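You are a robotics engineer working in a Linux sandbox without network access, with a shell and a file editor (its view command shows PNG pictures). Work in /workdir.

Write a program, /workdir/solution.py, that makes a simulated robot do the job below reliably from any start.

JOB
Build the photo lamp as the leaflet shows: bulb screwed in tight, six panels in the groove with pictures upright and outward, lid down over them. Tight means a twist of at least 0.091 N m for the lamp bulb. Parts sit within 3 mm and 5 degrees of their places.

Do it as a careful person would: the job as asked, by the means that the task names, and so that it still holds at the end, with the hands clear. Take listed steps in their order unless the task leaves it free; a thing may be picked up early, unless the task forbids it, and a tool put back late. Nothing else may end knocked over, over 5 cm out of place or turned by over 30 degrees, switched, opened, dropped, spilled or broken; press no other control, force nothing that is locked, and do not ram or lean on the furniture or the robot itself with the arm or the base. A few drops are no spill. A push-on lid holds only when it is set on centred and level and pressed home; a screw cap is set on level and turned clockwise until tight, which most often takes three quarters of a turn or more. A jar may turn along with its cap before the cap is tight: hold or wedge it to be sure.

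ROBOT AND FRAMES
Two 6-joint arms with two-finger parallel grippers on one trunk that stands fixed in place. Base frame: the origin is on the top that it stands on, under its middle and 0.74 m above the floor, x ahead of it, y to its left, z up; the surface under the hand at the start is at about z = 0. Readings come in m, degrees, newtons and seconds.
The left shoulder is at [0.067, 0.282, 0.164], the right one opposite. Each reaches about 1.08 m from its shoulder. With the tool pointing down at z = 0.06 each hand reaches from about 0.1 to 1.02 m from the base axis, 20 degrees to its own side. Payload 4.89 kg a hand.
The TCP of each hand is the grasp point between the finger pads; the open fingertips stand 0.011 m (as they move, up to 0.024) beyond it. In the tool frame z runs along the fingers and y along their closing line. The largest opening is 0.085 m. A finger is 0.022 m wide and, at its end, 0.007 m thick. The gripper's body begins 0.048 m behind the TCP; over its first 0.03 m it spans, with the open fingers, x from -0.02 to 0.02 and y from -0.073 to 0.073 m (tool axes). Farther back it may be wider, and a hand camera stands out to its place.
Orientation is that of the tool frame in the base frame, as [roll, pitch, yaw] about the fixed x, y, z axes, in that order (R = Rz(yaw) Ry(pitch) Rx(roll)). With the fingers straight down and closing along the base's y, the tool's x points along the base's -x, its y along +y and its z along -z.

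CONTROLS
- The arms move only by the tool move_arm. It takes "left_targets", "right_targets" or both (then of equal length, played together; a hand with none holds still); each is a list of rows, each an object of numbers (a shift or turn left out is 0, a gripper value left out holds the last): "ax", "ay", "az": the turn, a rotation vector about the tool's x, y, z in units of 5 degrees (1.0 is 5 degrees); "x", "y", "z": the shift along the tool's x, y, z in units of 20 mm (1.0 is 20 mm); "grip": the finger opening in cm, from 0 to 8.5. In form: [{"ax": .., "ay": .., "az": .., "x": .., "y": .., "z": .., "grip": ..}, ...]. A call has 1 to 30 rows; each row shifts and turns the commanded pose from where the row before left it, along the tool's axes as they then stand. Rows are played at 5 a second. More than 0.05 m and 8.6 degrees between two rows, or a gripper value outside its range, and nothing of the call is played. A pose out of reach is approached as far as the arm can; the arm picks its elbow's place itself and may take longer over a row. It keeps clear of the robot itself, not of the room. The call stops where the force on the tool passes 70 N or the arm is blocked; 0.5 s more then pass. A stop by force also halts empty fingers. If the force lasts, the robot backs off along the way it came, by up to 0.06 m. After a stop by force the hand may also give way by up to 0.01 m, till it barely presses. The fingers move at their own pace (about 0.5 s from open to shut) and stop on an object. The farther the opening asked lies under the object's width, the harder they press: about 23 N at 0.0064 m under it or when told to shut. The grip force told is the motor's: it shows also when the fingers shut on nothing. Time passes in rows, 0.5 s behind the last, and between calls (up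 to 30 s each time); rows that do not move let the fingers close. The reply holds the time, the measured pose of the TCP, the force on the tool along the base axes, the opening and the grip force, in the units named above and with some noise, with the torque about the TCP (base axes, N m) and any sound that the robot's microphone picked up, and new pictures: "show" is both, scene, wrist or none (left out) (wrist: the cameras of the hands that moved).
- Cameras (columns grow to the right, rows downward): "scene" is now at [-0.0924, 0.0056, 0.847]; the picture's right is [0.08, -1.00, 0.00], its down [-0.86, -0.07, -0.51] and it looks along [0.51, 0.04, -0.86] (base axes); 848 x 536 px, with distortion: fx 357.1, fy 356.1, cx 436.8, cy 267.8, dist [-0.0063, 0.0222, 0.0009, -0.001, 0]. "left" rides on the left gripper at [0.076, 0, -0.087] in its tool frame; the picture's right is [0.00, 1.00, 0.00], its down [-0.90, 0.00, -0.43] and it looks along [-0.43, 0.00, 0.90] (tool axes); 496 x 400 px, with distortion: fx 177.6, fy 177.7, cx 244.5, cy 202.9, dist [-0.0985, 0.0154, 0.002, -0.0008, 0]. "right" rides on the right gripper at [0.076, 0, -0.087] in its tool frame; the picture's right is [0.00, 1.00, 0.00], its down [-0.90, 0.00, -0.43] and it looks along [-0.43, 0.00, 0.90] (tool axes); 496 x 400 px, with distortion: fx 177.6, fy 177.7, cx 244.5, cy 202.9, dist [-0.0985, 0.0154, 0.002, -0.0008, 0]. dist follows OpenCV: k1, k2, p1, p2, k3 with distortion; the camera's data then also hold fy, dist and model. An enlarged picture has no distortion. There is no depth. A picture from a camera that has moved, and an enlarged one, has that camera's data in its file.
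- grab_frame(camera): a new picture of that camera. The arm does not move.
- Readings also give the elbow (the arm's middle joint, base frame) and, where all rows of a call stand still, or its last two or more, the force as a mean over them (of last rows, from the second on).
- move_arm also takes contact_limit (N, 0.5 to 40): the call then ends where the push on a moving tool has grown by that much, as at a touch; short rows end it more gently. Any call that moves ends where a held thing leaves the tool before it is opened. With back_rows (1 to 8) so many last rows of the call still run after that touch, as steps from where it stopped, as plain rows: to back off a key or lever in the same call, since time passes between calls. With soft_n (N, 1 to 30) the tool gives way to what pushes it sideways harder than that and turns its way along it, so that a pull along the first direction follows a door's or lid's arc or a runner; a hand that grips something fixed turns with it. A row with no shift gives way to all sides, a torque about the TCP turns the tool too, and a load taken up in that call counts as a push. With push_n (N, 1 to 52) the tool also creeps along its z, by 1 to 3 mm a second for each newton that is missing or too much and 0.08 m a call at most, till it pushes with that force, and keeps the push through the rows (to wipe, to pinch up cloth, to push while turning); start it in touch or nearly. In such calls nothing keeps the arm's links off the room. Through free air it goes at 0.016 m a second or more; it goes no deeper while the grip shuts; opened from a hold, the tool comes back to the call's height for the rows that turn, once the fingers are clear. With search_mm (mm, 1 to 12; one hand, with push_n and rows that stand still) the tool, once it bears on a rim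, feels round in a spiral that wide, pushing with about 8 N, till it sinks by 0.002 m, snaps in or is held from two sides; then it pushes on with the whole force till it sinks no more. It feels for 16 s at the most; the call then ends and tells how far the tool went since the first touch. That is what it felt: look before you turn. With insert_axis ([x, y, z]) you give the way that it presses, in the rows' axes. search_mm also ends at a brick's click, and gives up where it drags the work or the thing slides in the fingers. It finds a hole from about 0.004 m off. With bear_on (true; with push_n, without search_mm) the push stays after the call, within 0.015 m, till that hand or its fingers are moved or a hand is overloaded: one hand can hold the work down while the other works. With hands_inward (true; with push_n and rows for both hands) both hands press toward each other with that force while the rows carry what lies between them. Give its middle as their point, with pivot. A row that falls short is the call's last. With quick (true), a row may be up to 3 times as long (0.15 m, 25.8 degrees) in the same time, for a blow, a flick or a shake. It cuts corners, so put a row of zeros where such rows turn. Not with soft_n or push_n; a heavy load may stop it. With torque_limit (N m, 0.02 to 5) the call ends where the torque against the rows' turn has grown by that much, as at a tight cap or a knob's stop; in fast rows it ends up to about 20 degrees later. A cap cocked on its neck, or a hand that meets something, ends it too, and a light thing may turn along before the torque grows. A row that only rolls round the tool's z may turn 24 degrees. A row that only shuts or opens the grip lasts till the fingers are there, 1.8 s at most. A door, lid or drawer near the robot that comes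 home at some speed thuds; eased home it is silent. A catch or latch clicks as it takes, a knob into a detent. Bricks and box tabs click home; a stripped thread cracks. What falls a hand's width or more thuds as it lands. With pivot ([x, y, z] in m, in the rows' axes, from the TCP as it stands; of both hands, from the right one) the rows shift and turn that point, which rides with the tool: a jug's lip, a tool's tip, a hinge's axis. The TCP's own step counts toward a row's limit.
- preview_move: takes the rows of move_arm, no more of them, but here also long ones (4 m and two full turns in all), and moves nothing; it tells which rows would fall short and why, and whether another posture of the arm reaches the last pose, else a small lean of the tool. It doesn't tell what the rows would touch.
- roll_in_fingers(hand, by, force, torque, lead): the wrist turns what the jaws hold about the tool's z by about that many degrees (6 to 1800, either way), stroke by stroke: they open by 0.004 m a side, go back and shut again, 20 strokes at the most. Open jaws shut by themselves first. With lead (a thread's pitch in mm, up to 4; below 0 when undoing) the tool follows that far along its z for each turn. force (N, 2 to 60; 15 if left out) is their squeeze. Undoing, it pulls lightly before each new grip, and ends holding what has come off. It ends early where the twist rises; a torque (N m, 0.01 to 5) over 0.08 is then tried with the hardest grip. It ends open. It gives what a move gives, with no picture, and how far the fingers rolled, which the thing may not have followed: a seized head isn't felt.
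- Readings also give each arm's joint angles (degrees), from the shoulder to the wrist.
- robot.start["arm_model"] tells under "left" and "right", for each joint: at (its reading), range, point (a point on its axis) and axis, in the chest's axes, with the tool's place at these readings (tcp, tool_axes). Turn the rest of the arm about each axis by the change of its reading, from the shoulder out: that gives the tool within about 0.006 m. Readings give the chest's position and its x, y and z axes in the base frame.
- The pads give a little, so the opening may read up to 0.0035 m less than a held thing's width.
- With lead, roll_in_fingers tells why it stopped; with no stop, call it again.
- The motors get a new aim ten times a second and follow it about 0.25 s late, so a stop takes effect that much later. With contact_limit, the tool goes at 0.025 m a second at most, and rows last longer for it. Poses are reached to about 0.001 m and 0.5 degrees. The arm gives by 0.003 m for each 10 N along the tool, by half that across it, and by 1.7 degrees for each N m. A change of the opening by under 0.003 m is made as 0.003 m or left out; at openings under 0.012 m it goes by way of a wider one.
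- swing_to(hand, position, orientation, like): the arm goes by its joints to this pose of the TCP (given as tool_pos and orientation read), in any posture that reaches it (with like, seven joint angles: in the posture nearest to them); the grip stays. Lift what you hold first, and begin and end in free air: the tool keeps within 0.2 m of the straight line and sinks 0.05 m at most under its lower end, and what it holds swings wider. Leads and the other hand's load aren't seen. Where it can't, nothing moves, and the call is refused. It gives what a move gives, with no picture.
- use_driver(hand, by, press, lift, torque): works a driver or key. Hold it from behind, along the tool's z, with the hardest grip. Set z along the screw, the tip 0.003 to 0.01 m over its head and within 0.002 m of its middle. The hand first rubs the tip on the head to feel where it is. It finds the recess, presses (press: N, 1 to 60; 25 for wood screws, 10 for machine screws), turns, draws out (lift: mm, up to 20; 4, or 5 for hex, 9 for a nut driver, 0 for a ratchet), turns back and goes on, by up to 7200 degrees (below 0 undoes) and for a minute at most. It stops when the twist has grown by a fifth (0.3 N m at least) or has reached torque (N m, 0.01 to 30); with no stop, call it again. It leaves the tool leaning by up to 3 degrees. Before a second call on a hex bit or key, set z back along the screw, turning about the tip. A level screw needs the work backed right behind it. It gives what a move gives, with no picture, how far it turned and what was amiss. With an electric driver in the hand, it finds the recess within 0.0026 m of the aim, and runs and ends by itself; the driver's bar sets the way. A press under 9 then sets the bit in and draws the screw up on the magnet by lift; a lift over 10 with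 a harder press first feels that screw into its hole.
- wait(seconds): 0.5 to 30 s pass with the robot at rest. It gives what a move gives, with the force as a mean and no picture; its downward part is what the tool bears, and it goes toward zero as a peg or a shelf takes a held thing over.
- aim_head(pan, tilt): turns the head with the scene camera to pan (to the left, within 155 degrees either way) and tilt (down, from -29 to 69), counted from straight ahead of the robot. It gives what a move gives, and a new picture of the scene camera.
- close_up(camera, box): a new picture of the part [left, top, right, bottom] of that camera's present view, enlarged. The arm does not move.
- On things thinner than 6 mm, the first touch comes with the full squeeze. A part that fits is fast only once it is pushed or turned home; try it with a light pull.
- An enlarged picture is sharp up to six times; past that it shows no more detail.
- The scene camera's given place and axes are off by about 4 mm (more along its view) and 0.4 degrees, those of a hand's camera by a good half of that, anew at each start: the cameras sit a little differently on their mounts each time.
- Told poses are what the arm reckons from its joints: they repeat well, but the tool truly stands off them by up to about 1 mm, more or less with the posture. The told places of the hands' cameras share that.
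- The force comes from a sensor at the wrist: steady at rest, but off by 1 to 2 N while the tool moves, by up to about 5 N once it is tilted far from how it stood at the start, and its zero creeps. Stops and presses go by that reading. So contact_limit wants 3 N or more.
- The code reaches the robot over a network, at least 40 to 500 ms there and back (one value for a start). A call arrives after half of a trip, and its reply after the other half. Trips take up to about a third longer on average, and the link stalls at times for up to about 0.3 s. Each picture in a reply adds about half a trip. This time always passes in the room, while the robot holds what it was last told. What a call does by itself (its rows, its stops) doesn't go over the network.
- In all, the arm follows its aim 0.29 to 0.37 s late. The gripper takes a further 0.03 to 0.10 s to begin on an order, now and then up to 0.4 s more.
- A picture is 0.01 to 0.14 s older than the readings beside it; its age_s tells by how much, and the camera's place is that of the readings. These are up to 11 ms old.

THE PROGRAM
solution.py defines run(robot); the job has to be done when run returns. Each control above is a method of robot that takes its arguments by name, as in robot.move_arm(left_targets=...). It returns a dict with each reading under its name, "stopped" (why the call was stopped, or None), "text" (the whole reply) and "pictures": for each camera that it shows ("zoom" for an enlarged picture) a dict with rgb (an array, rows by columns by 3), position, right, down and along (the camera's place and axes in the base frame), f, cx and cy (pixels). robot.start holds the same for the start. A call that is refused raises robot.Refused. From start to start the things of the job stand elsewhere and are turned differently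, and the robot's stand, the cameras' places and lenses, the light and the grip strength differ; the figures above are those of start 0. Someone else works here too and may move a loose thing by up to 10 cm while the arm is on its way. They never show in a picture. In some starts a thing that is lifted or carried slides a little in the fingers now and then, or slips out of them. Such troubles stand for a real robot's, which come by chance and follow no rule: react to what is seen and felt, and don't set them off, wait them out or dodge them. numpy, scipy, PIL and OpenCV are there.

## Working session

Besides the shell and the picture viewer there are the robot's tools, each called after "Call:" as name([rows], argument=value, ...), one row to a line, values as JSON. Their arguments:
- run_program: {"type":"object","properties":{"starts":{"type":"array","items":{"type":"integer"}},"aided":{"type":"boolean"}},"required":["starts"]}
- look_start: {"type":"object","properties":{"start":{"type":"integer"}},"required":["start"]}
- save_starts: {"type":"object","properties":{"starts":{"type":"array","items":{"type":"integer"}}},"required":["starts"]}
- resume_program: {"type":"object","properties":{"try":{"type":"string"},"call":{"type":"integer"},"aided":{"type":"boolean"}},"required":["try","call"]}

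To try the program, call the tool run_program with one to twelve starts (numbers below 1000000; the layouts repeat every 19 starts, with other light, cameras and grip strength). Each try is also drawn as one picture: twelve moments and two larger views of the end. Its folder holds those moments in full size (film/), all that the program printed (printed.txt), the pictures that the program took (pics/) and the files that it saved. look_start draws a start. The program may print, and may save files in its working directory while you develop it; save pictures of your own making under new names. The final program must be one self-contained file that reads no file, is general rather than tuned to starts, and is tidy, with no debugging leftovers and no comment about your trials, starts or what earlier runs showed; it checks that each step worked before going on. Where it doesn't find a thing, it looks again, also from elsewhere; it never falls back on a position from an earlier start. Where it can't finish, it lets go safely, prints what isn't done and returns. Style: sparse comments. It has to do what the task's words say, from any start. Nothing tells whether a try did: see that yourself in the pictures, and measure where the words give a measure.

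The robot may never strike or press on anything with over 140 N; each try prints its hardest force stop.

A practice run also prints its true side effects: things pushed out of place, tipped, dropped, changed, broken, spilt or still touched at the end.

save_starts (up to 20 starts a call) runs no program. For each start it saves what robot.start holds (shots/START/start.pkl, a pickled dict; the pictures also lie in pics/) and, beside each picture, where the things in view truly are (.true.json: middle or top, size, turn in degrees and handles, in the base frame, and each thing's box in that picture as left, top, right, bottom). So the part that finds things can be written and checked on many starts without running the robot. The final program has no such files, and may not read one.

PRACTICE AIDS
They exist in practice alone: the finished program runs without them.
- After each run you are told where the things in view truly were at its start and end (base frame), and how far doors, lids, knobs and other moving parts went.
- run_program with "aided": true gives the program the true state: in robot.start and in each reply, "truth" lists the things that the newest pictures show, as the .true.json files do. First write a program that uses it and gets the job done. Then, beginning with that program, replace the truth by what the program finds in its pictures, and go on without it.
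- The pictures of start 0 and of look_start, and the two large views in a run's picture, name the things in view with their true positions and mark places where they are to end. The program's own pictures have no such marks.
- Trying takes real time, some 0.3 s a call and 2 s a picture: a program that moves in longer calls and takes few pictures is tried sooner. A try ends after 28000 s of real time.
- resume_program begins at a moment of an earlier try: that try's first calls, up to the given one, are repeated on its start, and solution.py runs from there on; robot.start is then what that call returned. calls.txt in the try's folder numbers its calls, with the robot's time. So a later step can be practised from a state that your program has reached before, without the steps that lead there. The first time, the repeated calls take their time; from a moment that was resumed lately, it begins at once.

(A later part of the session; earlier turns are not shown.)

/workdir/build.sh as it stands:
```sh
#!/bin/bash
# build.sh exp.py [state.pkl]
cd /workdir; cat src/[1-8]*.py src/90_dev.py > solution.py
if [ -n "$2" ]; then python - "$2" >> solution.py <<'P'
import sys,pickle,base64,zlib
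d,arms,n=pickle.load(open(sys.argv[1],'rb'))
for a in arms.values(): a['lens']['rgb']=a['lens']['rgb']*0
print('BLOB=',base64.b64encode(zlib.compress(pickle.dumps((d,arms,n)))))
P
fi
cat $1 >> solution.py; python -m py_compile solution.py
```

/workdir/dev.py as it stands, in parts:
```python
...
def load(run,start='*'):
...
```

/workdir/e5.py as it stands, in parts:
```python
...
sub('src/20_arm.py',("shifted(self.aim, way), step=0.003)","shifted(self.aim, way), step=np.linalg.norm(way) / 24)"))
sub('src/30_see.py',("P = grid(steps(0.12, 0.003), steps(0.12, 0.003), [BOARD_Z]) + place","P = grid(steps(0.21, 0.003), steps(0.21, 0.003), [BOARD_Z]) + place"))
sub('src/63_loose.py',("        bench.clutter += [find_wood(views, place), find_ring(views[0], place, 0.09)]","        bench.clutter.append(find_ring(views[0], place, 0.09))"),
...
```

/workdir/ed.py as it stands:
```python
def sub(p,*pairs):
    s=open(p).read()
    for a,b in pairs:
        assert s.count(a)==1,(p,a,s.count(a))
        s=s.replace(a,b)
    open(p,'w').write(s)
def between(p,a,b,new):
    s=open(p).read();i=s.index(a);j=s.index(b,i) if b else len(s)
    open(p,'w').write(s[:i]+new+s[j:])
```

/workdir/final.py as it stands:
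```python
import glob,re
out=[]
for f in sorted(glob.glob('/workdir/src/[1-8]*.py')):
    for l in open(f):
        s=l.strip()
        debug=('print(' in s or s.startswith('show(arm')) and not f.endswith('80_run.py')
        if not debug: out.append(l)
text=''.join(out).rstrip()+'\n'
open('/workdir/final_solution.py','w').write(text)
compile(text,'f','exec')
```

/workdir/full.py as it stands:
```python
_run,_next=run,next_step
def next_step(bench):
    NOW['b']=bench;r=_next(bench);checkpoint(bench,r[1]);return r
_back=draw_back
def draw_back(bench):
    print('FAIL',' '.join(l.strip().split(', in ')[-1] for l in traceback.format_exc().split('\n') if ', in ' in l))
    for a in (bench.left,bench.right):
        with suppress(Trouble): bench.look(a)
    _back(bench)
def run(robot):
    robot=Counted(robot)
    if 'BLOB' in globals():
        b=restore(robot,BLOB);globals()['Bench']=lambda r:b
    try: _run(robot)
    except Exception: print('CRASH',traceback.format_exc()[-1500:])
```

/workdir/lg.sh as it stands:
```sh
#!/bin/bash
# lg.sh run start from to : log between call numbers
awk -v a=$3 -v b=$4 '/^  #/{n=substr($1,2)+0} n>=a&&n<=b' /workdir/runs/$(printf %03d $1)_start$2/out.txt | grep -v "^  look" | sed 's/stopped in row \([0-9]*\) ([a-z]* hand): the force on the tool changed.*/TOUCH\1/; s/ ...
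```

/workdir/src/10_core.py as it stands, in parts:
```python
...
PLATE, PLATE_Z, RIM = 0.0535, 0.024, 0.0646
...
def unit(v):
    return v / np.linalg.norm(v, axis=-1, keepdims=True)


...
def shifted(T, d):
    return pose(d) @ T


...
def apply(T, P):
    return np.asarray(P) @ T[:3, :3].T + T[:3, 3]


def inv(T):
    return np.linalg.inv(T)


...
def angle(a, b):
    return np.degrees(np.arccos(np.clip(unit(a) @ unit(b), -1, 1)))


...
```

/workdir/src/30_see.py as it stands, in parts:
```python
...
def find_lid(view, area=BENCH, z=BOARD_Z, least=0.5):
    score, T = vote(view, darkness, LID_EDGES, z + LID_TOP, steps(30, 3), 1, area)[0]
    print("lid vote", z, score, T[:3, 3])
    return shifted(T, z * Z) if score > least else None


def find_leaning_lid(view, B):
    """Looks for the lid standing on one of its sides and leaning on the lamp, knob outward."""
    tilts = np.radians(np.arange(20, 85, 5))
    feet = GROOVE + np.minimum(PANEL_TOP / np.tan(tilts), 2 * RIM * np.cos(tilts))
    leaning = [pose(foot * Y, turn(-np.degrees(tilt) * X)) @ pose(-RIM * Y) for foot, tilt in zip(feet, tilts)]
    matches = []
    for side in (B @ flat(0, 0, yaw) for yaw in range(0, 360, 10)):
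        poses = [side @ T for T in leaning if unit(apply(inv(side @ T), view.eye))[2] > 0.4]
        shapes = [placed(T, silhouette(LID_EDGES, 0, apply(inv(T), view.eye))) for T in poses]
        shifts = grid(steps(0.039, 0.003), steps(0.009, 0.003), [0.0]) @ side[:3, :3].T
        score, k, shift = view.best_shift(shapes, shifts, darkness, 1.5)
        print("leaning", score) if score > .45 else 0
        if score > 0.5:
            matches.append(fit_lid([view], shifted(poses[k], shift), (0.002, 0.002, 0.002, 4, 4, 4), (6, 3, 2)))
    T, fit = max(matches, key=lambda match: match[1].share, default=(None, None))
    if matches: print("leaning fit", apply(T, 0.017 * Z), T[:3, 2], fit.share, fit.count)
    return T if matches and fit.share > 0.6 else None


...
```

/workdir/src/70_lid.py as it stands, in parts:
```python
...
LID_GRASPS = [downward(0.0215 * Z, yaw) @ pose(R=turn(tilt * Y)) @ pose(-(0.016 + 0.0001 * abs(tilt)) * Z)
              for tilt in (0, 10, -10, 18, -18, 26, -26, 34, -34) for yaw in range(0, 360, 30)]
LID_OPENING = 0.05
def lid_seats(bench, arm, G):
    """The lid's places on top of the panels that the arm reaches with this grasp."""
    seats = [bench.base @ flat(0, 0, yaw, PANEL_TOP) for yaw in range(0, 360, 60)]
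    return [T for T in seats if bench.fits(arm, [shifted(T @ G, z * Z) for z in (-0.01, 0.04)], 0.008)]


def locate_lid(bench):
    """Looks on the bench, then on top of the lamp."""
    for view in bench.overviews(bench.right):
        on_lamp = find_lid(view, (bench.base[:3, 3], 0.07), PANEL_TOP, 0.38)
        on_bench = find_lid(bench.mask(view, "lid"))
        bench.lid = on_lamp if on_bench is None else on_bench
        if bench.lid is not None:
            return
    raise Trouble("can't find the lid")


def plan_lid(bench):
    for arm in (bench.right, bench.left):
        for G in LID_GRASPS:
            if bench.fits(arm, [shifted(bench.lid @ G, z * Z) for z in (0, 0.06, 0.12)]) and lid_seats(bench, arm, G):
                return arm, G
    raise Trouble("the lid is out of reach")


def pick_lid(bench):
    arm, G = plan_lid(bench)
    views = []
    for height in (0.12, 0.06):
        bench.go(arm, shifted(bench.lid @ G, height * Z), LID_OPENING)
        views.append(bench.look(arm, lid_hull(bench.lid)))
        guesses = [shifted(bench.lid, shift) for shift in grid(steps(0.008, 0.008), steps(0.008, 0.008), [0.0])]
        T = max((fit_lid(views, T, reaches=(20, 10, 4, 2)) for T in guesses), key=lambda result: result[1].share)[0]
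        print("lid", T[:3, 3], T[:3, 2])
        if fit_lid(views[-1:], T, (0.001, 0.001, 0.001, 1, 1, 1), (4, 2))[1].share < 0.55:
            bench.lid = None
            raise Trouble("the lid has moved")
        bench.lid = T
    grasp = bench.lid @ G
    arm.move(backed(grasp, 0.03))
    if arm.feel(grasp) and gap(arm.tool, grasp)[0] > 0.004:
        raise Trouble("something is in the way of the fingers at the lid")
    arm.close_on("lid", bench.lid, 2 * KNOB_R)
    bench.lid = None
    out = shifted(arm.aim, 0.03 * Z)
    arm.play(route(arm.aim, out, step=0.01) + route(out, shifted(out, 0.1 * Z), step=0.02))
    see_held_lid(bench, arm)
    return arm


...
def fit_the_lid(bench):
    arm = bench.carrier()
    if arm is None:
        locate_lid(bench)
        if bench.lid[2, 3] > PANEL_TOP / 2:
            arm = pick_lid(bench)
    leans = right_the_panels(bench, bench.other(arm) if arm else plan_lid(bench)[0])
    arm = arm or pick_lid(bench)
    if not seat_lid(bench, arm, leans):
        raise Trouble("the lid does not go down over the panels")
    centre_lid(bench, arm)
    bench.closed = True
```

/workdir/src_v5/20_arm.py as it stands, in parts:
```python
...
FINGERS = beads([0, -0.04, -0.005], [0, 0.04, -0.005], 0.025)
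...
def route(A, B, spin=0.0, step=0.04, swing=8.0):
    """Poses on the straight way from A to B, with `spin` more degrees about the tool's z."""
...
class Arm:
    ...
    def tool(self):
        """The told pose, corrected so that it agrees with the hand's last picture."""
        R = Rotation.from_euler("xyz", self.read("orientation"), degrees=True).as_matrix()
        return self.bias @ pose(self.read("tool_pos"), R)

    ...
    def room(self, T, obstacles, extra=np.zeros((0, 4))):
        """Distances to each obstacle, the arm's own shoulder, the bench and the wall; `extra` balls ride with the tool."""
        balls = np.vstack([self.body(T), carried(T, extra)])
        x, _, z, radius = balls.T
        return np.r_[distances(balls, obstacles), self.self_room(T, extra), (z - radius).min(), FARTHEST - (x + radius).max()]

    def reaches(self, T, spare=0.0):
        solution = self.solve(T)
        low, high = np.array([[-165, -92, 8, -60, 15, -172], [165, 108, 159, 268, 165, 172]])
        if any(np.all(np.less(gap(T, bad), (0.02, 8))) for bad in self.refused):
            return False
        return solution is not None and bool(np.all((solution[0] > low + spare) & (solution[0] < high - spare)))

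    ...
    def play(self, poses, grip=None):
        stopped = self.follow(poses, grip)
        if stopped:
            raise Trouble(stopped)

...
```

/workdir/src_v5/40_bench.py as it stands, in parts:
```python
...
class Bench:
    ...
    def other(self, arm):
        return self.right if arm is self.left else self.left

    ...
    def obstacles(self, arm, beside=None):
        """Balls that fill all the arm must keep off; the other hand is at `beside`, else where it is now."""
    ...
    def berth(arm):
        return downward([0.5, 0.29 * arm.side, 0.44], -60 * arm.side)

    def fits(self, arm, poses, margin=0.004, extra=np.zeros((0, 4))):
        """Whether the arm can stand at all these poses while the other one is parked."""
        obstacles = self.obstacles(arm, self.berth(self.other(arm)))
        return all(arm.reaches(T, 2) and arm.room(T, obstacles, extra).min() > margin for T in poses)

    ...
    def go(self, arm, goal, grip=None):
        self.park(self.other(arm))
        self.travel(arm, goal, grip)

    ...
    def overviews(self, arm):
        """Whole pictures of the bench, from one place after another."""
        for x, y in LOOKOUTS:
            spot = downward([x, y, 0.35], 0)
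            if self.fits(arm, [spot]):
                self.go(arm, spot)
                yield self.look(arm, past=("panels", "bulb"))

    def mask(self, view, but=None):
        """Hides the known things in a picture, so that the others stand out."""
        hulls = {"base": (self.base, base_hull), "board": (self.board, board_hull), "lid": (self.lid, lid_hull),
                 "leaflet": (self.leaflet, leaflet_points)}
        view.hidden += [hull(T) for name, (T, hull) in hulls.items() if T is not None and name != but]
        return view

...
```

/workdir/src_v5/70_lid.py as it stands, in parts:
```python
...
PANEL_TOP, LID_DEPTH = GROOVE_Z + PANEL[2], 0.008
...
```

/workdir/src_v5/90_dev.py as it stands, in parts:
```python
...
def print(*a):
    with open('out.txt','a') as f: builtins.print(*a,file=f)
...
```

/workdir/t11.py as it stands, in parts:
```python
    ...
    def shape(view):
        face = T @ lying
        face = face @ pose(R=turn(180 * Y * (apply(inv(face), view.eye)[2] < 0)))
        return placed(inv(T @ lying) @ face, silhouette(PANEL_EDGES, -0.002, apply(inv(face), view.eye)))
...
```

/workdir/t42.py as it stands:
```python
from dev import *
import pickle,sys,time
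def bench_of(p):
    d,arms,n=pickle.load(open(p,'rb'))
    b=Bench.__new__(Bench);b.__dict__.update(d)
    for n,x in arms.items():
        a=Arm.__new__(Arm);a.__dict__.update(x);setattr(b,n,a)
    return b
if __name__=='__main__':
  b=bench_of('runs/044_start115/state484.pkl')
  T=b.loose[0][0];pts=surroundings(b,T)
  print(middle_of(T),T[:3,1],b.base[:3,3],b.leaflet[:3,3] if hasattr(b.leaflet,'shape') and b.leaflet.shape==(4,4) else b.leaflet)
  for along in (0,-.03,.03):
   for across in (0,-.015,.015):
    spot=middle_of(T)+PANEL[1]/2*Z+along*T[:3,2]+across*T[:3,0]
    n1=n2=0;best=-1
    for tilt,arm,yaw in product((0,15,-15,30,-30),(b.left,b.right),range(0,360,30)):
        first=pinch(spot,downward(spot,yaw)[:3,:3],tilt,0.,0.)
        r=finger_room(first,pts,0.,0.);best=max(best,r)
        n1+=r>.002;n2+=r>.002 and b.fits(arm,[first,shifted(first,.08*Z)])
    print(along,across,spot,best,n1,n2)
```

```bash
cd /workdir && python - <<'P'
from ed import sub
sub('src/30_see.py',
("np.arange(20, 85, 5)","np.arange(25, 85, 5)"),
('''        print("leaning", score) if score > .45 else 0
        if score > 0.5:
''','''        if score > 0.65:
'''),
('''    T, fit = max(matches, key=lambda match: match[1].share, default=(None, None))
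    if matches: print("leaning fit", apply(T, 0.017 * Z), T[:3, 2], fit.share, fit.count)
    return T if matches and fit.share > 0.6 else None
''','''    for T, fit in matches: print("leaning fit", apply(T, 0.017 * Z), T[:3, 2], fit.share, fit.count)
    T, fit = max(matches, key=lambda match: match[1].share, default=(None, None))
    return T if matches and fit.share > 0.7 else None
'''))
sub('src/70_lid.py',
('''    """Looks on the bench, then on top of the lamp."""
    for view in bench.overviews(bench.right):
        on_lamp = find_lid(view, (bench.base[:3, 3], 0.07), PANEL_TOP, 0.38)
        on_bench = find_lid(bench.mask(view, "lid"))
        bench.lid = on_lamp if on_bench is None else on_bench
''','''    """Looks against the lamp's side, on the bench and on top of the lamp."""
    for view in bench.overviews(bench.right):
        leaning = find_leaning_lid(view, bench.base)
        on_lamp = find_lid(view, (bench.base[:3, 3], 0.07), PANEL_TOP, 0.38)
        on_bench = find_lid(bench.mask(view, "lid"))
        bench.lid = next((T for T in (leaning, on_bench, on_lamp) if T is not None), None)
'''),
("if bench.fits(arm, [shifted(bench.lid @ G, z * Z) for z in (0, 0.06, 0.12)]) and","if bench.fits(arm, [bench.lid @ shifted(G, z * Z) for z in (0, 0.06, 0.12)]) and"),
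("bench.go(arm, shifted(bench.lid @ G, height * Z), LID_OPENING)","bench.go(arm, bench.lid @ shifted(G, height * Z), LID_OPENING)"),
('''    bench.lid = None
    out = shifted(arm.aim, 0.03 * Z)
''','''    out = shifted(arm.aim, 0.03 * unit(bench.lid[:3, 2] + Z))
    bench.lid = None
'''),
("if bench.lid[2, 3] > PANEL_TOP / 2:","if bench.lid[2, 3] > PLATE_Z:"))
P
cat > t51.py <<'P'
import dev,os,builtins
from dev import *
from multiprocessing import Pool
dev.print=lambda *a:None
def work(d):
    run,s=os.path.basename(d).split('_start');out=[]
    try: vs=load(run,s)
    except Exception: return out
    n=0
    for k,v in enumerate(vs):
        if len(v.state['filled'])==6 and abs(v.tool[2,3]-.35)<.005 and v.rgb.shape[0]==400 and v.hand=='right' and n<3:
            v.hidden=[];T=find_leaning_lid(v,v.state['base']);n+=1
            out.append((d,k,None if T is None else (T[:3,3],T[:3,2])))
    return out
if __name__=='__main__':
    ds=[d for d in sorted(glob.glob('runs/0*_start*')) if os.path.exists(d+'/views.pkl') and int(d[5:8])>=29]
    with Pool(2) as p: R=sum(p.map(work,ds,1),[])
    builtins.print(len(R))
    for r in R:
        if r[2]: builtins.print(r)
P
time python t51.py; cat > t52.py <<'P'
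from t42 import *
import dev
for s,n in ((133,476),(136,538)):
    b=bench_of(f'runs/047_start{s}/state{n}.pkl');vs=load(47,s)
    k=max(i for i,v in enumerate(vs) if v.held is not None);v=vs[k+3];v.hidden=[]
    dev.print=lambda *a:None
    b.lid=find_leaning_lid(v,b.base);arm,G=plan_lid(b)
    print(arm.name,angle(-Z,G[:3,2]),(b.lid@G)[:3,2:].T,[round(arm.room(b.lid@shifted(G,z*Z),b.obstacles(arm,b.berth(b.other(arm))),FINGERS).min(),3) for z in (0,.06,.12)])
P
python t52.py
```

```text
118
('runs/047_start133', 70, (array([ 0.214 , -0.0613,  0.0603]), array([-0.1481, -0.8964,  0.4178])))
('runs/047_start136', 91, (array([ 0.29  , -0.1527,  0.0574]), array([-0.0207, -0.906 ,  0.4227])))
real	1m8.481s
user	2m0.727s
sys	0m11.951s
Traceback (most recent call last):
  File "/workdir/t52.py", line 7, in <module>
    b.lid=find_leaning_lid(v,b.base);arm,G=plan_lid(b)
                                           ~~~~~~~~^^^
  File "/workdir/src/70_lid.py", line 32, in plan_lid
    raise Trouble("the lid is out of reach")
dev.Trouble: the lid is out of reach
```

```bash
cd /workdir && cat > t52.py <<'P'
from t42 import *
import dev
for s,n in ((133,476),(136,538)):
    b=bench_of(f'runs/047_start{s}/state{n}.pkl');vs=load(47,s)
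    k=max(i for i,v in enumerate(vs) if v.held is not None);v=vs[k+3];v.hidden=[]
    dev.print=lambda *a:None
    b.lid=find_leaning_lid(v,b.base)
    for arm in (b.right,b.left):
        ob=b.obstacles(arm,b.berth(b.other(arm)));R=[]
        for i,G in enumerate(LID_GRASPS):
            P=[b.lid@shifted(G,z*Z) for z in (0,.06,.12)]
            if all(arm.reaches(T,2) for T in P[:1]):
                r=[arm.room(T,ob) for T in P]
                R.append((round(min(x.min() for x in r),3),i//12,i%12*30,round(angle(-Z,P[0][:3,2])),[arm.reaches(T,2) for T in P],[(round(x.min(),3),int(x.argmin()-len(x))) for x in r],len(lid_seats(b,arm,G))))
        print(s,arm.name,len(R))
        for r in sorted(R,key=lambda r:-r[0])[:4]: print(r)
P
python t52.py
```

```text
133 right 10
(-0.005, 7, 120, 95, [True, False, False], [(-0.005, -2), (0.0, -3), (0.0, -3)], 5)
(-0.006, 8, 30, 53, [True, True, True], [(0.049, -381), (0.045, -3), (-0.006, -3)], 4)
(-0.016, 8, 60, 38, [True, True, True], [(0.049, -381), (0.047, -3), (-0.016, -3)], 4)
(-0.019, 8, 0, 70, [True, True, True], [(0.028, -2), (0.032, -3), (-0.019, -3)], 4)
133 left 101
(0.0, 7, 150, 85, [True, False, False], [(0.006, -557), (0.0, -3), (0.0, -3)], 4)
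(0.0, 7, 180, 70, [True, True, False], [(0.017, -554), (0.005, -556), (0.0, -3)], 5)
(0.0, 8, 0, 70, [True, True, False], [(0.017, -554), (0.005, -556), (0.0, -3)], 5)
(0.0, 8, 330, 85, [True, False, False], [(0.004, -2), (0.0, -3), (0.0, -3)], 4)
136 right 44
(0.041, 7, 210, 52, [True, True, True], [(0.049, -381), (0.072, -3), (0.041, -3)], 6)
(0.041, 8, 30, 52, [True, True, True], [(0.049, -381), (0.072, -3), (0.041, -3)], 6)
(0.028, 5, 180, 67, [True, True, True], [(0.028, -2), (0.04, -3), (0.04, -3)], 5)
(0.028, 6, 0, 67, [True, True, True], [(0.028, -2), (0.054, -2), (0.04, -3)], 5)
136 left 66
(0.0, 1, 210, 60, [True, False, False], [(0.002, -558), (0.0, -3), (0.0, -3)], 5)
(0.0, 2, 30, 60, [True, False, False], [(0.002, -558), (0.0, -3), (0.0, -3)], 5)
(0.0, 3, 210, 57, [True, False, False], [(0.016, -558), (0.0, -3), (0.0, -3)], 5)
(0.0, 3, 240, 50, [True, False, False], [(0.004, -555), (0.0, -3), (0.0, -3)], 6)
```

```bash
cd /workdir && python - <<'P'
from ed import sub
sub('src/70_lid.py',
('''def plan_lid(bench):
''','''def off_lid(bench, G, distance):
    """A grasp's tool pose, drawn away upward and out from the lid's face."""
    return shifted(bench.lid @ G, distance * unit(bench.lid[:3, 2] + Z))


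def plan_lid(bench):
'''),
("[bench.lid @ shifted(G, z * Z) for z in (0, 0.06, 0.12)]","[off_lid(bench, G, distance) for distance in (0, 0.06, 0.12)]"),
("    for height in (0.12, 0.06):\n        bench.go(arm, bench.lid @ shifted(G, height * Z), LID_OPENING)","    for distance in (0.12, 0.06):\n        bench.go(arm, off_lid(bench, G, distance), LID_OPENING)"),
('''    out = shifted(arm.aim, 0.03 * unit(bench.lid[:3, 2] + Z))
    bench.lid = None
    arm.play(route(arm.aim, out, step=0.01) + route(out, shifted(out, 0.1 * Z), step=0.02))
''','''    out = off_lid(bench, inv(bench.lid) @ arm.aim, 0.03)
    bench.lid = None
    arm.play(route(arm.aim, out, step=0.01) + route(out, shifted(out, 0.1 * Z), step=0.02))
'''))
P
cat > t52.py <<'P'
from t42 import *
import dev
for s,n in ((133,476),(136,538)):
    b=bench_of(f'runs/047_start{s}/state{n}.pkl');vs=load(47,s)
    k=max(i for i,v in enumerate(vs) if v.held is not None);v=vs[k+3];v.hidden=[]
    dev.print=lambda *a:None
    b.lid=find_leaning_lid(v,b.base);arm,G=plan_lid(b)
    print(arm.name,angle(-Z,G[:3,2]),(b.lid@G)[:3,2:].T, b.fits(arm,[shifted(off_lid(b,G,.03),.1*Z)]))
P
python t52.py; ./build.sh full.py runs/047_start133/state476.pkl
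```

```text
right 34.00000000000001 [[-0.1845  0.5884 -0.7872]
 [ 0.2144 -0.092   0.0846]] True
right 9.999999999999975 [[-0.0656  0.8301 -0.5537]
 [ 0.2906 -0.1863  0.0759]] True
```

```bash
cd /workdir && python - <<'P'
from ed import sub
sub('src/70_lid.py',
('''        for G in LID_GRASPS:
            if bench.fits''','''        for G in (G for G in LID_GRASPS if (bench.lid @ G)[2, 2] < -0.6):
            if bench.fits'''))
P
python t52.py; ./build.sh full.py runs/047_start133/state476.pkl
```

```text
right 34.00000000000001 [[-0.1845  0.5884 -0.7872]
 [ 0.2144 -0.092   0.0846]] True
right 17.999999999999986 [[-0.1334  0.7511 -0.6466]
 [ 0.2919 -0.1856  0.078 ]] True
```

Call:
resume_program(try="047_start133", call=476)

```text
start 133: the program ran to its end; ended at 1151 s after 128 calls; force stops 0; side effects: none; picture: runs/048_start133/film.png
truly, at the start (base frame, m): photo lamp base middle [0.227, 0.008, 0.02], turned -19.0 degrees; photo panel middle [0.142, 0.278, 0.054], turned -92.0 degrees; photo panel middle [0.195, 0.276, 0.054], turned -92.0 degrees; photo panel middle [0.252, 0.274, 0.054], turned -92.0 degrees; photo panel middle [0.138, 0.178, 0.054], turned -92.0 degrees; photo panel middle [0.19, 0.176, 0.054], turned -92.0 degrees; photo panel middle [0.248, 0.174, 0.054], turned -92.0 degrees; photo lamp lid middle [0.153, -0.249, 0.026], turned -4.0 degrees; lamp bulb middle [0.142, -0.13, 0.043], turned -89.0 degrees; photo lamp leaflet middle [0.489, -0.005, 0.133], turned -83.0 degrees; panel board middle [0.193, 0.226, 0.012], turned -92.0 degrees; lid board middle [0.188, -0.224, 0.012], turned -89.0 degrees
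truly, at the end (base frame, m): photo lamp base middle [0.223, 0.009, 0.02], turned -21.0 degrees; photo panel middle [0.203, -0.044, 0.057], turned -21.0 degrees; photo panel middle [0.167, 0.0, 0.057], turned -81.0 degrees; photo panel middle [0.188, 0.052, 0.057], turned -141.0 degrees; photo panel middle [0.242, 0.061, 0.057], turned 159.0 degrees; photo panel middle [0.278, 0.017, 0.057], turned 100.0 degrees; photo panel middle [0.259, -0.034, 0.057], turned 39.0 degrees; photo lamp lid middle [0.223, 0.008, 0.111], turned -20.0 degrees; lamp bulb middle [0.223, 0.009, 0.06], turned 132.0 degrees
```

```bash
cd /workdir && ./lg.sh 48 133 476 900 130 | grep -v "^ #[0-9]* go\|^lid vote\|^lean\|^under" | head -30; ./build.sh full.py runs/047_start136/state538.pkl
```

```text
lid [0.2131 -0.0624 0.0598] [-0.1331 -0.8741 0.4672]
lid [0.2136 -0.0602 0.059] [-0.143 -0.8202 0.5539]
Trouble with the lid: the lid has moved
FAIL run fit_the_lid pick_lid
 #490 grip l [0.5001,0.2895,0.4396] err [0. -0.6 -0.] [-0. -0.1 -0.1] F [-0.2,0.1,0.1] T -0.01 w 0.0419 0.0 
CHECKPOINT 491 the lid
lid [0.2137 -0.0606 0.0593] [-0.1905 -0.8313 0.5222]
lid [0.2136 -0.062 0.0595] [-0.1331 -0.875 0.4655]
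 #503 grip r [0.2145,-0.0903,0.0852] err [-0.1 -0.3 1.] [0.2 0.1 -0.2] F [1.1,-1.0,0.1] T 0.16 w 0.0259 26.6 
held lid [-0.5755 -1.1444 -1.8962] [-3.3862 1.0756 -0.8492] 0.9154 65
base [-1.144 0.7852] -20.9251 0.3176 27
base [-3.7555 11.2394] -20.2654 0.2077 16
base [-2.1755 0.9306] -20.5738 1.0 28
base [1.5624 -0.2799] -20.5812 1.0 66
LEANS left [0.1 0.2 1.3 4.2 -4.7 -3.] [0.2218 0.0082]
nudged 4 -4.7 0.6918
nudged 5 -3.0 1.6296
nudged 3 4.2 -0.4470
base [0.1141 0.9724] -20.6101 1.0 82
LEANS left [0.1 -0.1 -0.5 4.2 0.1 1.7] [0.2219 0.0092]
nudged 3 4.2 -1.3936
base [0.2469 -0.0717] -20.3901 0.8712 88
LEANS left [-0.1 -0.2 -0.4 -4.7 0.2 1.6] [0.2222 0.0091]
nudged 3 -4.7 1.7167
base [-0.0652 -0.1912] -20.3743 1.0 115
LEANS left [0. -0.1 -0.4 1.5 0.1 1.6] [0.2221 0.009]
base [-0.7529 0.2088] -20.4325 0.7333 77
LEANS left [0.1 0. -0.4 1.4 0.1 1.7] [0.2213 0.0092]
held lid [-0.1636 0.051 0.3122] [0.4167 0.0275 -0.0817] 0.9718 69
lid depth 6.8424 [-0.1841 1.4357]
```

Call:
resume_program(try="047_start136", call=538)

```text
start 136: the program ran to its end; ended at 1158 s after 63 calls; force stops 0; side effects: none; picture: runs/049_start136/film.png
truly, at the start (base frame, m): photo lamp base middle [0.299, -0.077, 0.02], turned -79.0 degrees; photo panel middle [0.217, 0.176, 0.054], turned -87.0 degrees; photo panel middle [0.27, 0.18, 0.054], turned -87.0 degrees; photo panel middle [0.327, 0.183, 0.054], turned -87.0 degrees; photo panel middle [0.223, 0.076, 0.054], turned -87.0 degrees; photo panel middle [0.276, 0.08, 0.054], turned -87.0 degrees; photo panel middle [0.333, 0.083, 0.054], turned -87.0 degrees; photo lamp lid middle [0.322, -0.426, 0.026], turned 25.0 degrees; lamp bulb middle [0.34, -0.248, 0.022], turned -125.0 degrees; photo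 lamp leaflet middle [0.559, -0.203, 0.133], turned -90.0 degrees; lid board middle [0.3, -0.325, 0.012], turned -93.0 degrees; folded cleaning cloth middle [0.94, 0.31, 0.13], turned 180.0 degrees; panel board middle [0.273, 0.13, 0.012], turned -87.0 degrees
truly, at the end (base frame, m): photo lamp base middle [0.301, -0.077, 0.02], turned -79.0 degrees; photo panel middle [0.318, -0.024, 0.057], turned 162.0 degrees; photo panel middle [0.263, -0.035, 0.057], turned -138.0 degrees; photo panel middle [0.339, -0.119, 0.057], turned 42.0 degrees; photo panel middle [0.282, -0.13, 0.057], turned -18.0 degrees; photo panel middle [0.246, -0.087, 0.057], turned -78.0 degrees; photo lamp lid middle [0.302, -0.077, 0.111], turned 41.0 degrees; photo lamp leaflet middle [0.559, -0.203, 0.133], turned -90.0 degrees
```

```bash
cd /workdir && cp -r src src_v6 && python final.py && awk 'length>128' final_solution.py; wc -l final_solution.py; ./build.sh drop.py
```

```text
2310 final_solution.py
```

Call:
run_program(starts=[141,142,143,144,145,146,147,148,149,150,151,152])

```text
start 141: the program ran to its end; ended at 1508 s after 803 calls; force stops 0; side effects: none; picture: runs/050_start141/film.png
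truly, at the start (base frame, m): photo lamp base middle [0.339, -0.134, 0.02], turned -7.0 degrees; photo panel middle [0.217, 0.112, 0.054], turned -80.0 degrees; photo panel middle [0.269, 0.121, 0.054], turned -80.0 degrees; photo panel middle [0.326, 0.131, 0.054], turned -80.0 degrees; photo panel middle [0.235, 0.014, 0.054], turned -80.0 degrees; photo panel middle [0.287, 0.023, 0.054], turned -80.0 degrees; photo panel middle [0.343, 0.033, 0.054], turned -80.0 degrees; photo lamp lid middle [0.298, -0.474, 0.026], turned -52.0 degrees; lamp bulb middle [0.278, -0.333, 0.022], turned -129.0 degrees; photo lamp leaflet middle [0.571, -0.18, 0.133], turned -97.0 degrees; lid board middle [0.308, -0.407, 0.012], turned -70.0 degrees; panel board middle [0.278, 0.072, 0.012], turned -80.0 degrees
truly, at the end (base frame, m): photo lamp base middle [0.344, -0.131, 0.02], turned -11.0 degrees; photo panel middle [0.356, -0.077, 0.057], turned 169.0 degrees; photo panel middle [0.397, -0.114, 0.057], turned 109.0 degrees; photo panel middle [0.387, -0.168, 0.057], turned 49.0 degrees; photo panel middle [0.334, -0.186, 0.057], turned -11.0 degrees; photo panel middle [0.302, -0.095, 0.057], turned -131.0 degrees; photo panel middle [0.291, -0.148, 0.057], turned -71.0 degrees; photo lamp lid middle [0.344, -0.132, 0.111], turned -71.0 degrees; lamp bulb middle [0.344, -0.131, 0.06], turned 68.0 degrees; photo lamp leaflet middle [0.571, -0.18, 0.133], turned -97.0 degrees

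start 142: the program ran to its end; ended at 845 s after 392 calls; force stops 0; side effects: none; picture: runs/050_start142/film.png
truly, at the start (base frame, m): photo lamp base middle [0.269, -0.092, 0.02], turned 41.0 degrees; photo panel middle [0.227, 0.183, 0.054], turned -87.0 degrees; photo panel middle [0.28, 0.186, 0.054], turned -87.0 degrees; photo panel middle [0.337, 0.189, 0.054], turned -87.0 degrees; photo panel middle [0.233, 0.083, 0.054], turned -87.0 degrees; photo panel middle [0.286, 0.086, 0.054], turned -87.0 degrees; photo panel middle [0.343, 0.09, 0.054], turned -87.0 degrees; photo lamp lid middle [0.243, -0.397, 0.026], turned 151.0 degrees; lamp bulb middle [0.328, -0.255, 0.022], turned -88.0 degrees; photo lamp leaflet middle [0.56, -0.178, 0.133], turned -86.0 degrees; folded cleaning cloth middle [0.94, 0.31, 0.13], turned 180.0 degrees; lid board middle [0.286, -0.334, 0.012], turned -89.0 degrees
truly, at the end (base frame, m): photo lamp base middle [0.269, -0.092, 0.02], turned 40.0 degrees; photo panel middle [0.232, -0.049, 0.057], turned -140.0 degrees; photo panel middle [0.213, -0.102, 0.057], turned -80.0 degrees; photo panel middle [0.25, -0.144, 0.057], turned -20.0 degrees; photo panel middle [0.287, -0.038, 0.057], turned 160.0 degrees; photo panel middle [0.324, -0.081, 0.057], turned 100.0 degrees; photo panel middle [0.305, -0.134, 0.057], turned 41.0 degrees; photo lamp lid middle [0.269, -0.091, 0.111], turned 160.0 degrees; photo lamp leaflet middle [0.56, -0.178, 0.133], turned -86.0 degrees

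start 143: the program ran to its end; ended at 923 s after 508 calls; force stops 0; side effects: none; picture: runs/050_start143/film.png
truly, at the start (base frame, m): photo lamp base middle [0.253, -0.086, 0.02], turned 94.0 degrees; photo panel middle [0.192, 0.168, 0.054], turned -94.0 degrees; photo panel middle [0.244, 0.165, 0.054], turned -94.0 degrees; photo panel middle [0.301, 0.161, 0.054], turned -94.0 degrees; photo panel middle [0.185, 0.068, 0.054], turned -94.0 degrees; photo panel middle [0.238, 0.065, 0.054], turned -94.0 degrees; photo panel middle [0.295, 0.061, 0.054], turned -94.0 degrees; photo lamp lid middle [0.254, -0.414, 0.026], turned 17.0 degrees; lamp bulb middle [0.26, -0.219, 0.022], turned -38.0 degrees; photo lamp leaflet middle [0.506, 0.012, 0.133], turned -89.0 degrees; folded cleaning cloth middle [0.89, 0.31, 0.13], turned 180.0 degrees; lid board middle [0.247, -0.314, 0.012], turned -89.0 degrees
truly, at the end (base frame, m): photo lamp base middle [0.255, -0.086, 0.02], turned 92.0 degrees; photo panel middle [0.197, -0.089, 0.057], turned -88.0 degrees; photo panel middle [0.228, -0.138, 0.057], turned -28.0 degrees; photo panel middle [0.284, -0.133, 0.057], turned 32.0 degrees; photo panel middle [0.225, -0.04, 0.057], turned -149.0 degrees; photo panel middle [0.281, -0.039, 0.057], turned 152.0 degrees; photo panel middle [0.266, -0.005, 0.025], turned 85.0 degrees; photo lamp lid middle [0.254, -0.414, 0.026], turned 17.0 degrees; lamp bulb middle [0.255, -0.086, 0.06], turned 107.0 degrees

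start 144: the program ran to its end; ended at 971 s after 480 calls; force stops 0; side effects: none; picture: runs/050_start144/film.png
truly, at the start (base frame, m): photo lamp base middle [0.325, -0.096, 0.02], turned 172.0 degrees; photo panel middle [0.238, 0.16, 0.054], turned -86.0 degrees; photo panel middle [0.291, 0.164, 0.054], turned -86.0 degrees; photo panel middle [0.348, 0.168, 0.054], turned -86.0 degrees; photo panel middle [0.246, 0.06, 0.054], turned -86.0 degrees; photo panel middle [0.299, 0.064, 0.054], turned -86.0 degrees; photo panel middle [0.356, 0.068, 0.054], turned -86.0 degrees; photo lamp lid middle [0.254, -0.403, 0.026], turned -97.0 degrees; lamp bulb middle [0.332, -0.225, 0.022], turned -108.0 degrees; photo lamp leaflet middle [0.579, -0.135, 0.133], turned -101.0 degrees; lid board middle [0.281, -0.311, 0.012], turned -91.0 degrees; folded cleaning cloth middle [0.94, 0.31, 0.13], turned 180.0 degrees; panel board middle [0.295, 0.114, 0.012], turned -86.0 degrees
truly, at the end (base frame, m): photo lamp base middle [0.327, -0.092, 0.02], turned 172.0 degrees; photo panel middle [0.319, -0.147, 0.057], turned -8.0 degrees; photo panel middle [0.371, -0.126, 0.057], turned 52.0 degrees; photo panel middle [0.379, -0.07, 0.057], turned 112.0 degrees; photo panel middle [0.275, -0.114, 0.057], turned -68.0 degrees; photo panel middle [0.282, -0.058, 0.057], turned -128.0 degrees; photo panel middle [0.334, -0.036, 0.057], turned 173.0 degrees; photo lamp lid middle [0.327, -0.09, 0.111], turned 173.0 degrees; lamp bulb middle [0.327, -0.092, 0.06], turned 133.0 degrees; photo lamp leaflet middle [0.579, -0.135, 0.133], turned -101.0 degrees

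start 145: the program ran to its end; ended at 1625 s after 773 calls; force stops 0; side effects: none; picture: runs/050_start145/film.png
truly, at the start (base frame, m): photo lamp base middle [0.318, -0.009, 0.02], turned -17.0 degrees; photo panel middle [0.24, 0.277, 0.054], turned -94.0 degrees; photo panel middle [0.293, 0.273, 0.054], turned -94.0 degrees; photo panel middle [0.35, 0.269, 0.054], turned -94.0 degrees; photo panel middle [0.233, 0.177, 0.054], turned -94.0 degrees; photo panel middle [0.286, 0.173, 0.054], turned -94.0 degrees; photo panel middle [0.343, 0.169, 0.054], turned -94.0 degrees; photo lamp lid middle [0.345, -0.327, 0.024], turned 83.0 degrees; lamp bulb middle [0.297, -0.212, 0.022], turned -64.0 degrees; photo lamp leaflet middle [0.551, -0.058, 0.133], turned -91.0 degrees; lid board middle [0.29, -0.22, 0.012], turned -90.0 degrees; folded cleaning cloth middle [0.94, 0.41, 0.13], turned 180.0 degrees; panel board middle [0.289, 0.223, 0.012], turned -94.0 degrees
truly, at the end (base frame, m): photo lamp base middle [0.318, -0.008, 0.02], turned -17.0 degrees; photo panel middle [0.301, -0.061, 0.057], turned -17.0 degrees; photo panel middle [0.263, -0.02, 0.057], turned -77.0 degrees; photo panel middle [0.28, 0.033, 0.057], turned -137.0 degrees; photo panel middle [0.335, 0.046, 0.057], turned 163.0 degrees; photo panel middle [0.373, 0.005, 0.057], turned 103.0 degrees; photo panel middle [0.357, -0.048, 0.057], turned 43.0 degrees; photo lamp lid middle [0.318, -0.007, 0.111], turned 102.0 degrees; lamp bulb middle [0.318, -0.008, 0.06], turned -20.0 degrees; photo lamp leaflet middle [0.551, -0.058, 0.133], turned -91.0 degrees

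start 146: the program ran to its end; ended at 1019 s after 543 calls; force stops 0; side effects: none; picture: runs/050_start146/film.png
truly, at the start (base frame, m): photo lamp base middle [0.326, -0.046, 0.02], turned 3.0 degrees; photo panel middle [0.219, 0.213, 0.054], turned -86.0 degrees; photo panel middle [0.272, 0.216, 0.054], turned -86.0 degrees; photo panel middle [0.329, 0.22, 0.054], turned -86.0 degrees; photo panel middle [0.225, 0.113, 0.054], turned -86.0 degrees; photo panel middle [0.278, 0.117, 0.054], turned -86.0 degrees; photo panel middle [0.335, 0.12, 0.054], turned -86.0 degrees; photo lamp lid middle [0.305, -0.343, 0.026], turned -162.0 degrees; lamp bulb middle [0.276, -0.243, 0.022], turned -65.0 degrees; photo lamp leaflet middle [0.583, 0.005, 0.133], turned -88.0 degrees; folded cleaning cloth middle [0.94, 0.36, 0.13], turned 180.0 degrees; lid board middle [0.28, -0.278, 0.012], turned -77.0 degrees
truly, at the end (base frame, m): photo lamp base middle [0.327, -0.045, 0.02], turned 3.0 degrees; photo panel middle [0.324, 0.011, 0.057], turned -177.0 degrees; photo panel middle [0.277, -0.02, 0.057], turned -117.0 degrees; photo panel middle [0.28, -0.076, 0.057], turned -57.0 degrees; photo panel middle [0.374, -0.014, 0.057], turned 123.0 degrees; photo panel middle [0.377, -0.071, 0.057], turned 63.0 degrees; photo panel middle [0.33, -0.101, 0.057], turned 3.0 degrees; photo lamp lid middle [0.328, -0.045, 0.111], turned -117.0 degrees

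start 147: the program ran to its end; ended at 1467 s after 762 calls; force stops 0; side effects: none; picture: runs/050_start147/film.png
truly, at the start (base frame, m): photo lamp base middle [0.254, -0.124, 0.02], turned 167.0 degrees; photo panel middle [0.174, 0.128, 0.054], turned -91.0 degrees; photo panel middle [0.227, 0.127, 0.054], turned -91.0 degrees; photo panel middle [0.284, 0.127, 0.054], turned -91.0 degrees; photo panel middle [0.173, 0.028, 0.054], turned -91.0 degrees; photo panel middle [0.226, 0.027, 0.054], turned -91.0 degrees; photo panel middle [0.283, 0.027, 0.054], turned -91.0 degrees; photo lamp lid middle [0.246, -0.471, 0.026], turned -22.0 degrees; lamp bulb middle [0.271, -0.266, 0.022], turned 129.0 degrees; photo lamp leaflet middle [0.521, -0.166, 0.133], turned -97.0 degrees; folded cleaning cloth middle [0.89, 0.26, 0.13], turned 180.0 degrees; panel board middle [0.226, 0.077, 0.012], turned -91.0 degrees; lid board middle [0.222, -0.367, 0.012], turned -80.0 degrees
truly, at the end (base frame, m): photo lamp base middle [0.252, -0.121, 0.02], turned 167.0 degrees; photo panel middle [0.263, -0.066, 0.057], turned 168.0 degrees; photo panel middle [0.199, -0.138, 0.057], turned -73.0 degrees; photo panel middle [0.293, -0.159, 0.057], turned 47.0 degrees; photo panel middle [0.239, -0.175, 0.057], turned -13.0 degrees; photo panel middle [0.305, -0.105, 0.057], turned 107.0 degrees; photo panel middle [0.21, -0.084, 0.057], turned -133.0 degrees; photo lamp lid middle [0.251, -0.12, 0.111], turned 48.0 degrees; photo lamp leaflet middle [0.521, -0.166, 0.133], turned -97.0 degrees

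start 148: the program ran to its end; ended at 1289 s after 719 calls; force stops 0; side effects: none; picture: runs/050_start148/film.png
truly, at the start (base frame, m): photo lamp base middle [0.274, -0.098, 0.02], turned -81.0 degrees; photo panel middle [0.233, 0.167, 0.054], turned -81.0 degrees; photo panel middle [0.285, 0.176, 0.054], turned -81.0 degrees; photo panel middle [0.342, 0.185, 0.054], turned -81.0 degrees; photo panel middle [0.249, 0.068, 0.054], turned -81.0 degrees; photo panel middle [0.301, 0.077, 0.054], turned -81.0 degrees; photo panel middle [0.358, 0.086, 0.054], turned -81.0 degrees; photo lamp lid middle [0.308, -0.405, 0.026], turned 175.0 degrees; lamp bulb middle [0.309, -0.262, 0.022], turned -117.0 degrees; photo lamp leaflet middle [0.576, -0.033, 0.133], turned -77.0 degrees; panel board middle [0.293, 0.126, 0.012], turned -81.0 degrees; lid board middle [0.283, -0.336, 0.012], turned -91.0 degrees; folded cleaning cloth middle [0.94, 0.31, 0.13], turned 180.0 degrees
truly, at the end (base frame, m): photo lamp base middle [0.273, -0.098, 0.02], turned -80.0 degrees; photo panel middle [0.328, -0.088, 0.057], turned 100.0 degrees; photo panel middle [0.292, -0.045, 0.057], turned 160.0 degrees; photo panel middle [0.237, -0.055, 0.057], turned -140.0 degrees; photo panel middle [0.31, -0.141, 0.057], turned 40.0 degrees; photo panel middle [0.255, -0.151, 0.057], turned -20.0 degrees; photo panel middle [0.218, -0.108, 0.057], turned -80.0 degrees; photo lamp lid middle [0.273, -0.098, 0.111], turned 160.0 degrees; lamp bulb middle [0.273, -0.098, 0.06], turned 159.0 degrees; photo lamp leaflet middle [0.576, -0.033, 0.133], turned -77.0 degrees

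start 149: the program ran to its end; ended at 843 s after 443 calls; force stops 0; side effects: none; picture: runs/050_start149/film.png
truly, at the start (base frame, m): photo lamp base middle [0.258, 0.019, 0.02], turned 165.0 degrees; photo panel middle [0.188, 0.286, 0.054], turned -94.0 degrees; photo panel middle [0.241, 0.282, 0.054], turned -94.0 degrees; photo panel middle [0.298, 0.278, 0.054], turned -94.0 degrees; photo panel middle [0.18, 0.186, 0.054], turned -94.0 degrees; photo panel middle [0.233, 0.182, 0.054], turned -94.0 degrees; photo panel middle [0.29, 0.178, 0.054], turned -94.0 degrees; photo lamp lid middle [0.285, -0.257, 0.026], turned 98.0 degrees; lamp bulb middle [0.262, -0.123, 0.022], turned -91.0 degrees; photo lamp leaflet middle [0.514, 0.02, 0.133], turned -85.0 degrees; folded cleaning cloth middle [0.89, 0.41, 0.13], turned 180.0 degrees
truly, at the end (base frame, m): photo lamp base middle [0.256, 0.021, 0.02], turned 165.0 degrees; photo panel middle [0.27, 0.075, 0.057], turned 165.0 degrees; photo panel middle [0.203, 0.006, 0.057], turned -75.0 degrees; photo panel middle [0.216, 0.06, 0.057], turned -135.0 degrees; photo panel middle [0.243, -0.033, 0.057], turned -15.0 degrees; photo panel middle [0.297, -0.018, 0.057], turned 45.0 degrees; photo panel middle [0.31, 0.036, 0.057], turned 105.0 degrees; photo lamp lid middle [0.256, 0.021, 0.111], turned 105.0 degrees; photo lamp leaflet middle [0.514, 0.02, 0.133], turned -85.0 degrees

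start 150: the program ran to its end; ended at 1195 s after 729 calls; force stops 0; side effects: none; picture: runs/050_start150/film.png
truly, at the start (base frame, m): photo lamp base middle [0.285, -0.041, 0.02], turned 108.0 degrees; photo panel middle [0.188, 0.218, 0.054], turned -88.0 degrees; photo panel middle [0.24, 0.22, 0.054], turned -88.0 degrees; photo panel middle [0.298, 0.222, 0.054], turned -88.0 degrees; photo panel middle [0.191, 0.118, 0.054], turned -88.0 degrees; photo panel middle [0.244, 0.12, 0.054], turned -88.0 degrees; photo panel middle [0.301, 0.122, 0.054], turned -88.0 degrees; photo lamp lid middle [0.22, -0.346, 0.026], turned -23.0 degrees; lamp bulb middle [0.296, -0.221, 0.022], turned -82.0 degrees; photo lamp leaflet middle [0.507, -0.108, 0.133], turned -85.0 degrees; panel board middle [0.242, 0.17, 0.012], turned -88.0 degrees; lid board middle [0.258, -0.267, 0.012], turned -89.0 degrees; folded cleaning cloth middle [0.89, 0.36, 0.13], turned 180.0 degrees
truly, at the end (base frame, m): photo lamp base middle [0.286, -0.037, 0.02], turned 110.0 degrees; photo panel middle [0.233, -0.056, 0.057], turned -70.0 degrees; photo panel middle [0.277, -0.093, 0.057], turned -10.0 degrees; photo panel middle [0.329, -0.073, 0.057], turned 50.0 degrees; photo panel middle [0.244, -0.002, 0.057], turned -130.0 degrees; photo panel middle [0.296, 0.018, 0.057], turned 169.0 degrees; photo panel middle [0.339, -0.018, 0.057], turned 110.0 degrees; photo lamp lid middle [0.292, -0.229, 0.026], turned 19.0 degrees; lamp bulb middle [0.286, -0.037, 0.06], turned 124.0 degrees; photo lamp leaflet middle [0.507, -0.108, 0.133], turned -85.0 degrees

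start 151: the program ran to its end; ended at 997 s after 519 calls; force stops 0; side effects: none; picture: runs/050_start151/film.png
truly, at the start (base frame, m): photo lamp base middle [0.327, -0.053, 0.02], turned -177.0 degrees; photo panel middle [0.228, 0.22, 0.054], turned -81.0 degrees; photo panel middle [0.28, 0.229, 0.054], turned -81.0 degrees; photo panel middle [0.337, 0.238, 0.054], turned -81.0 degrees; photo panel middle [0.244, 0.122, 0.054], turned -81.0 degrees; photo panel middle [0.296, 0.13, 0.054], turned -81.0 degrees; photo panel middle [0.353, 0.139, 0.054], turned -81.0 degrees; photo lamp lid middle [0.229, -0.353, 0.025], turned -112.0 degrees; lamp bulb middle [0.325, -0.185, 0.022], turned 174.0 degrees; photo lamp leaflet middle [0.545, -0.046, 0.133], turned -87.0 degrees; folded cleaning cloth middle [0.94, 0.36, 0.13], turned 180.0 degrees; lid board middle [0.284, -0.277, 0.012], turned -85.0 degrees; panel board middle [0.288, 0.179, 0.012], turned -81.0 degrees
truly, at the end (base frame, m): photo lamp base middle [0.326, -0.053, 0.02], turned -176.0 degrees; photo panel middle [0.321, 0.003, 0.057], turned -176.0 degrees; photo panel middle [0.28, -0.085, 0.057], turned -56.0 degrees; photo panel middle [0.276, -0.028, 0.057], turned -116.0 degrees; photo panel middle [0.33, -0.109, 0.057], turned 4.0 degrees; photo panel middle [0.377, -0.077, 0.057], turned 64.0 degrees; photo panel middle [0.372, -0.021, 0.057], turned 124.0 degrees; photo lamp lid middle [0.327, -0.053, 0.111], turned -116.0 degrees; lamp bulb middle [0.326, -0.053, 0.06], turned 133.0 degrees; photo lamp leaflet middle [0.545, -0.046, 0.133], turned -87.0 degrees

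start 152: the program ran to its end; ended at 824 s after 468 calls; force stops 0; side effects: none; picture: runs/050_start152/film.png
truly, at the start (base frame, m): photo lamp base middle [0.227, 0.008, 0.02], turned -19.0 degrees; photo panel middle [0.142, 0.278, 0.054], turned -92.0 degrees; photo panel middle [0.194, 0.276, 0.054], turned -92.0 degrees; photo panel middle [0.252, 0.274, 0.054], turned -92.0 degrees; photo panel middle [0.138, 0.178, 0.054], turned -92.0 degrees; photo panel middle [0.19, 0.176, 0.054], turned -92.0 degrees; photo panel middle [0.248, 0.174, 0.054], turned -92.0 degrees; photo lamp lid middle [0.153, -0.249, 0.026], turned -4.0 degrees; lamp bulb middle [0.142, -0.13, 0.043], turned -89.0 degrees; photo lamp leaflet middle [0.489, -0.004, 0.133], turned -83.0 degrees; panel board middle [0.193, 0.226, 0.012], turned -92.0 degrees
truly, at the end (base frame, m): photo lamp base middle [0.226, 0.008, 0.02], turned -19.0 degrees; photo panel middle [0.208, -0.045, 0.057], turned -19.0 degrees; photo panel middle [0.171, -0.003, 0.057], turned -79.0 degrees; photo panel middle [0.19, 0.05, 0.057], turned -139.0 degrees; photo panel middle [0.245, 0.06, 0.057], turned 161.0 degrees; photo panel middle [0.281, 0.019, 0.057], turned 101.0 degrees; photo panel middle [0.263, -0.035, 0.057], turned 41.0 degrees; photo lamp lid middle [0.226, 0.008, 0.111], turned -19.0 degrees; lamp bulb middle [0.226, 0.008, 0.06], turned 131.0 degrees
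```

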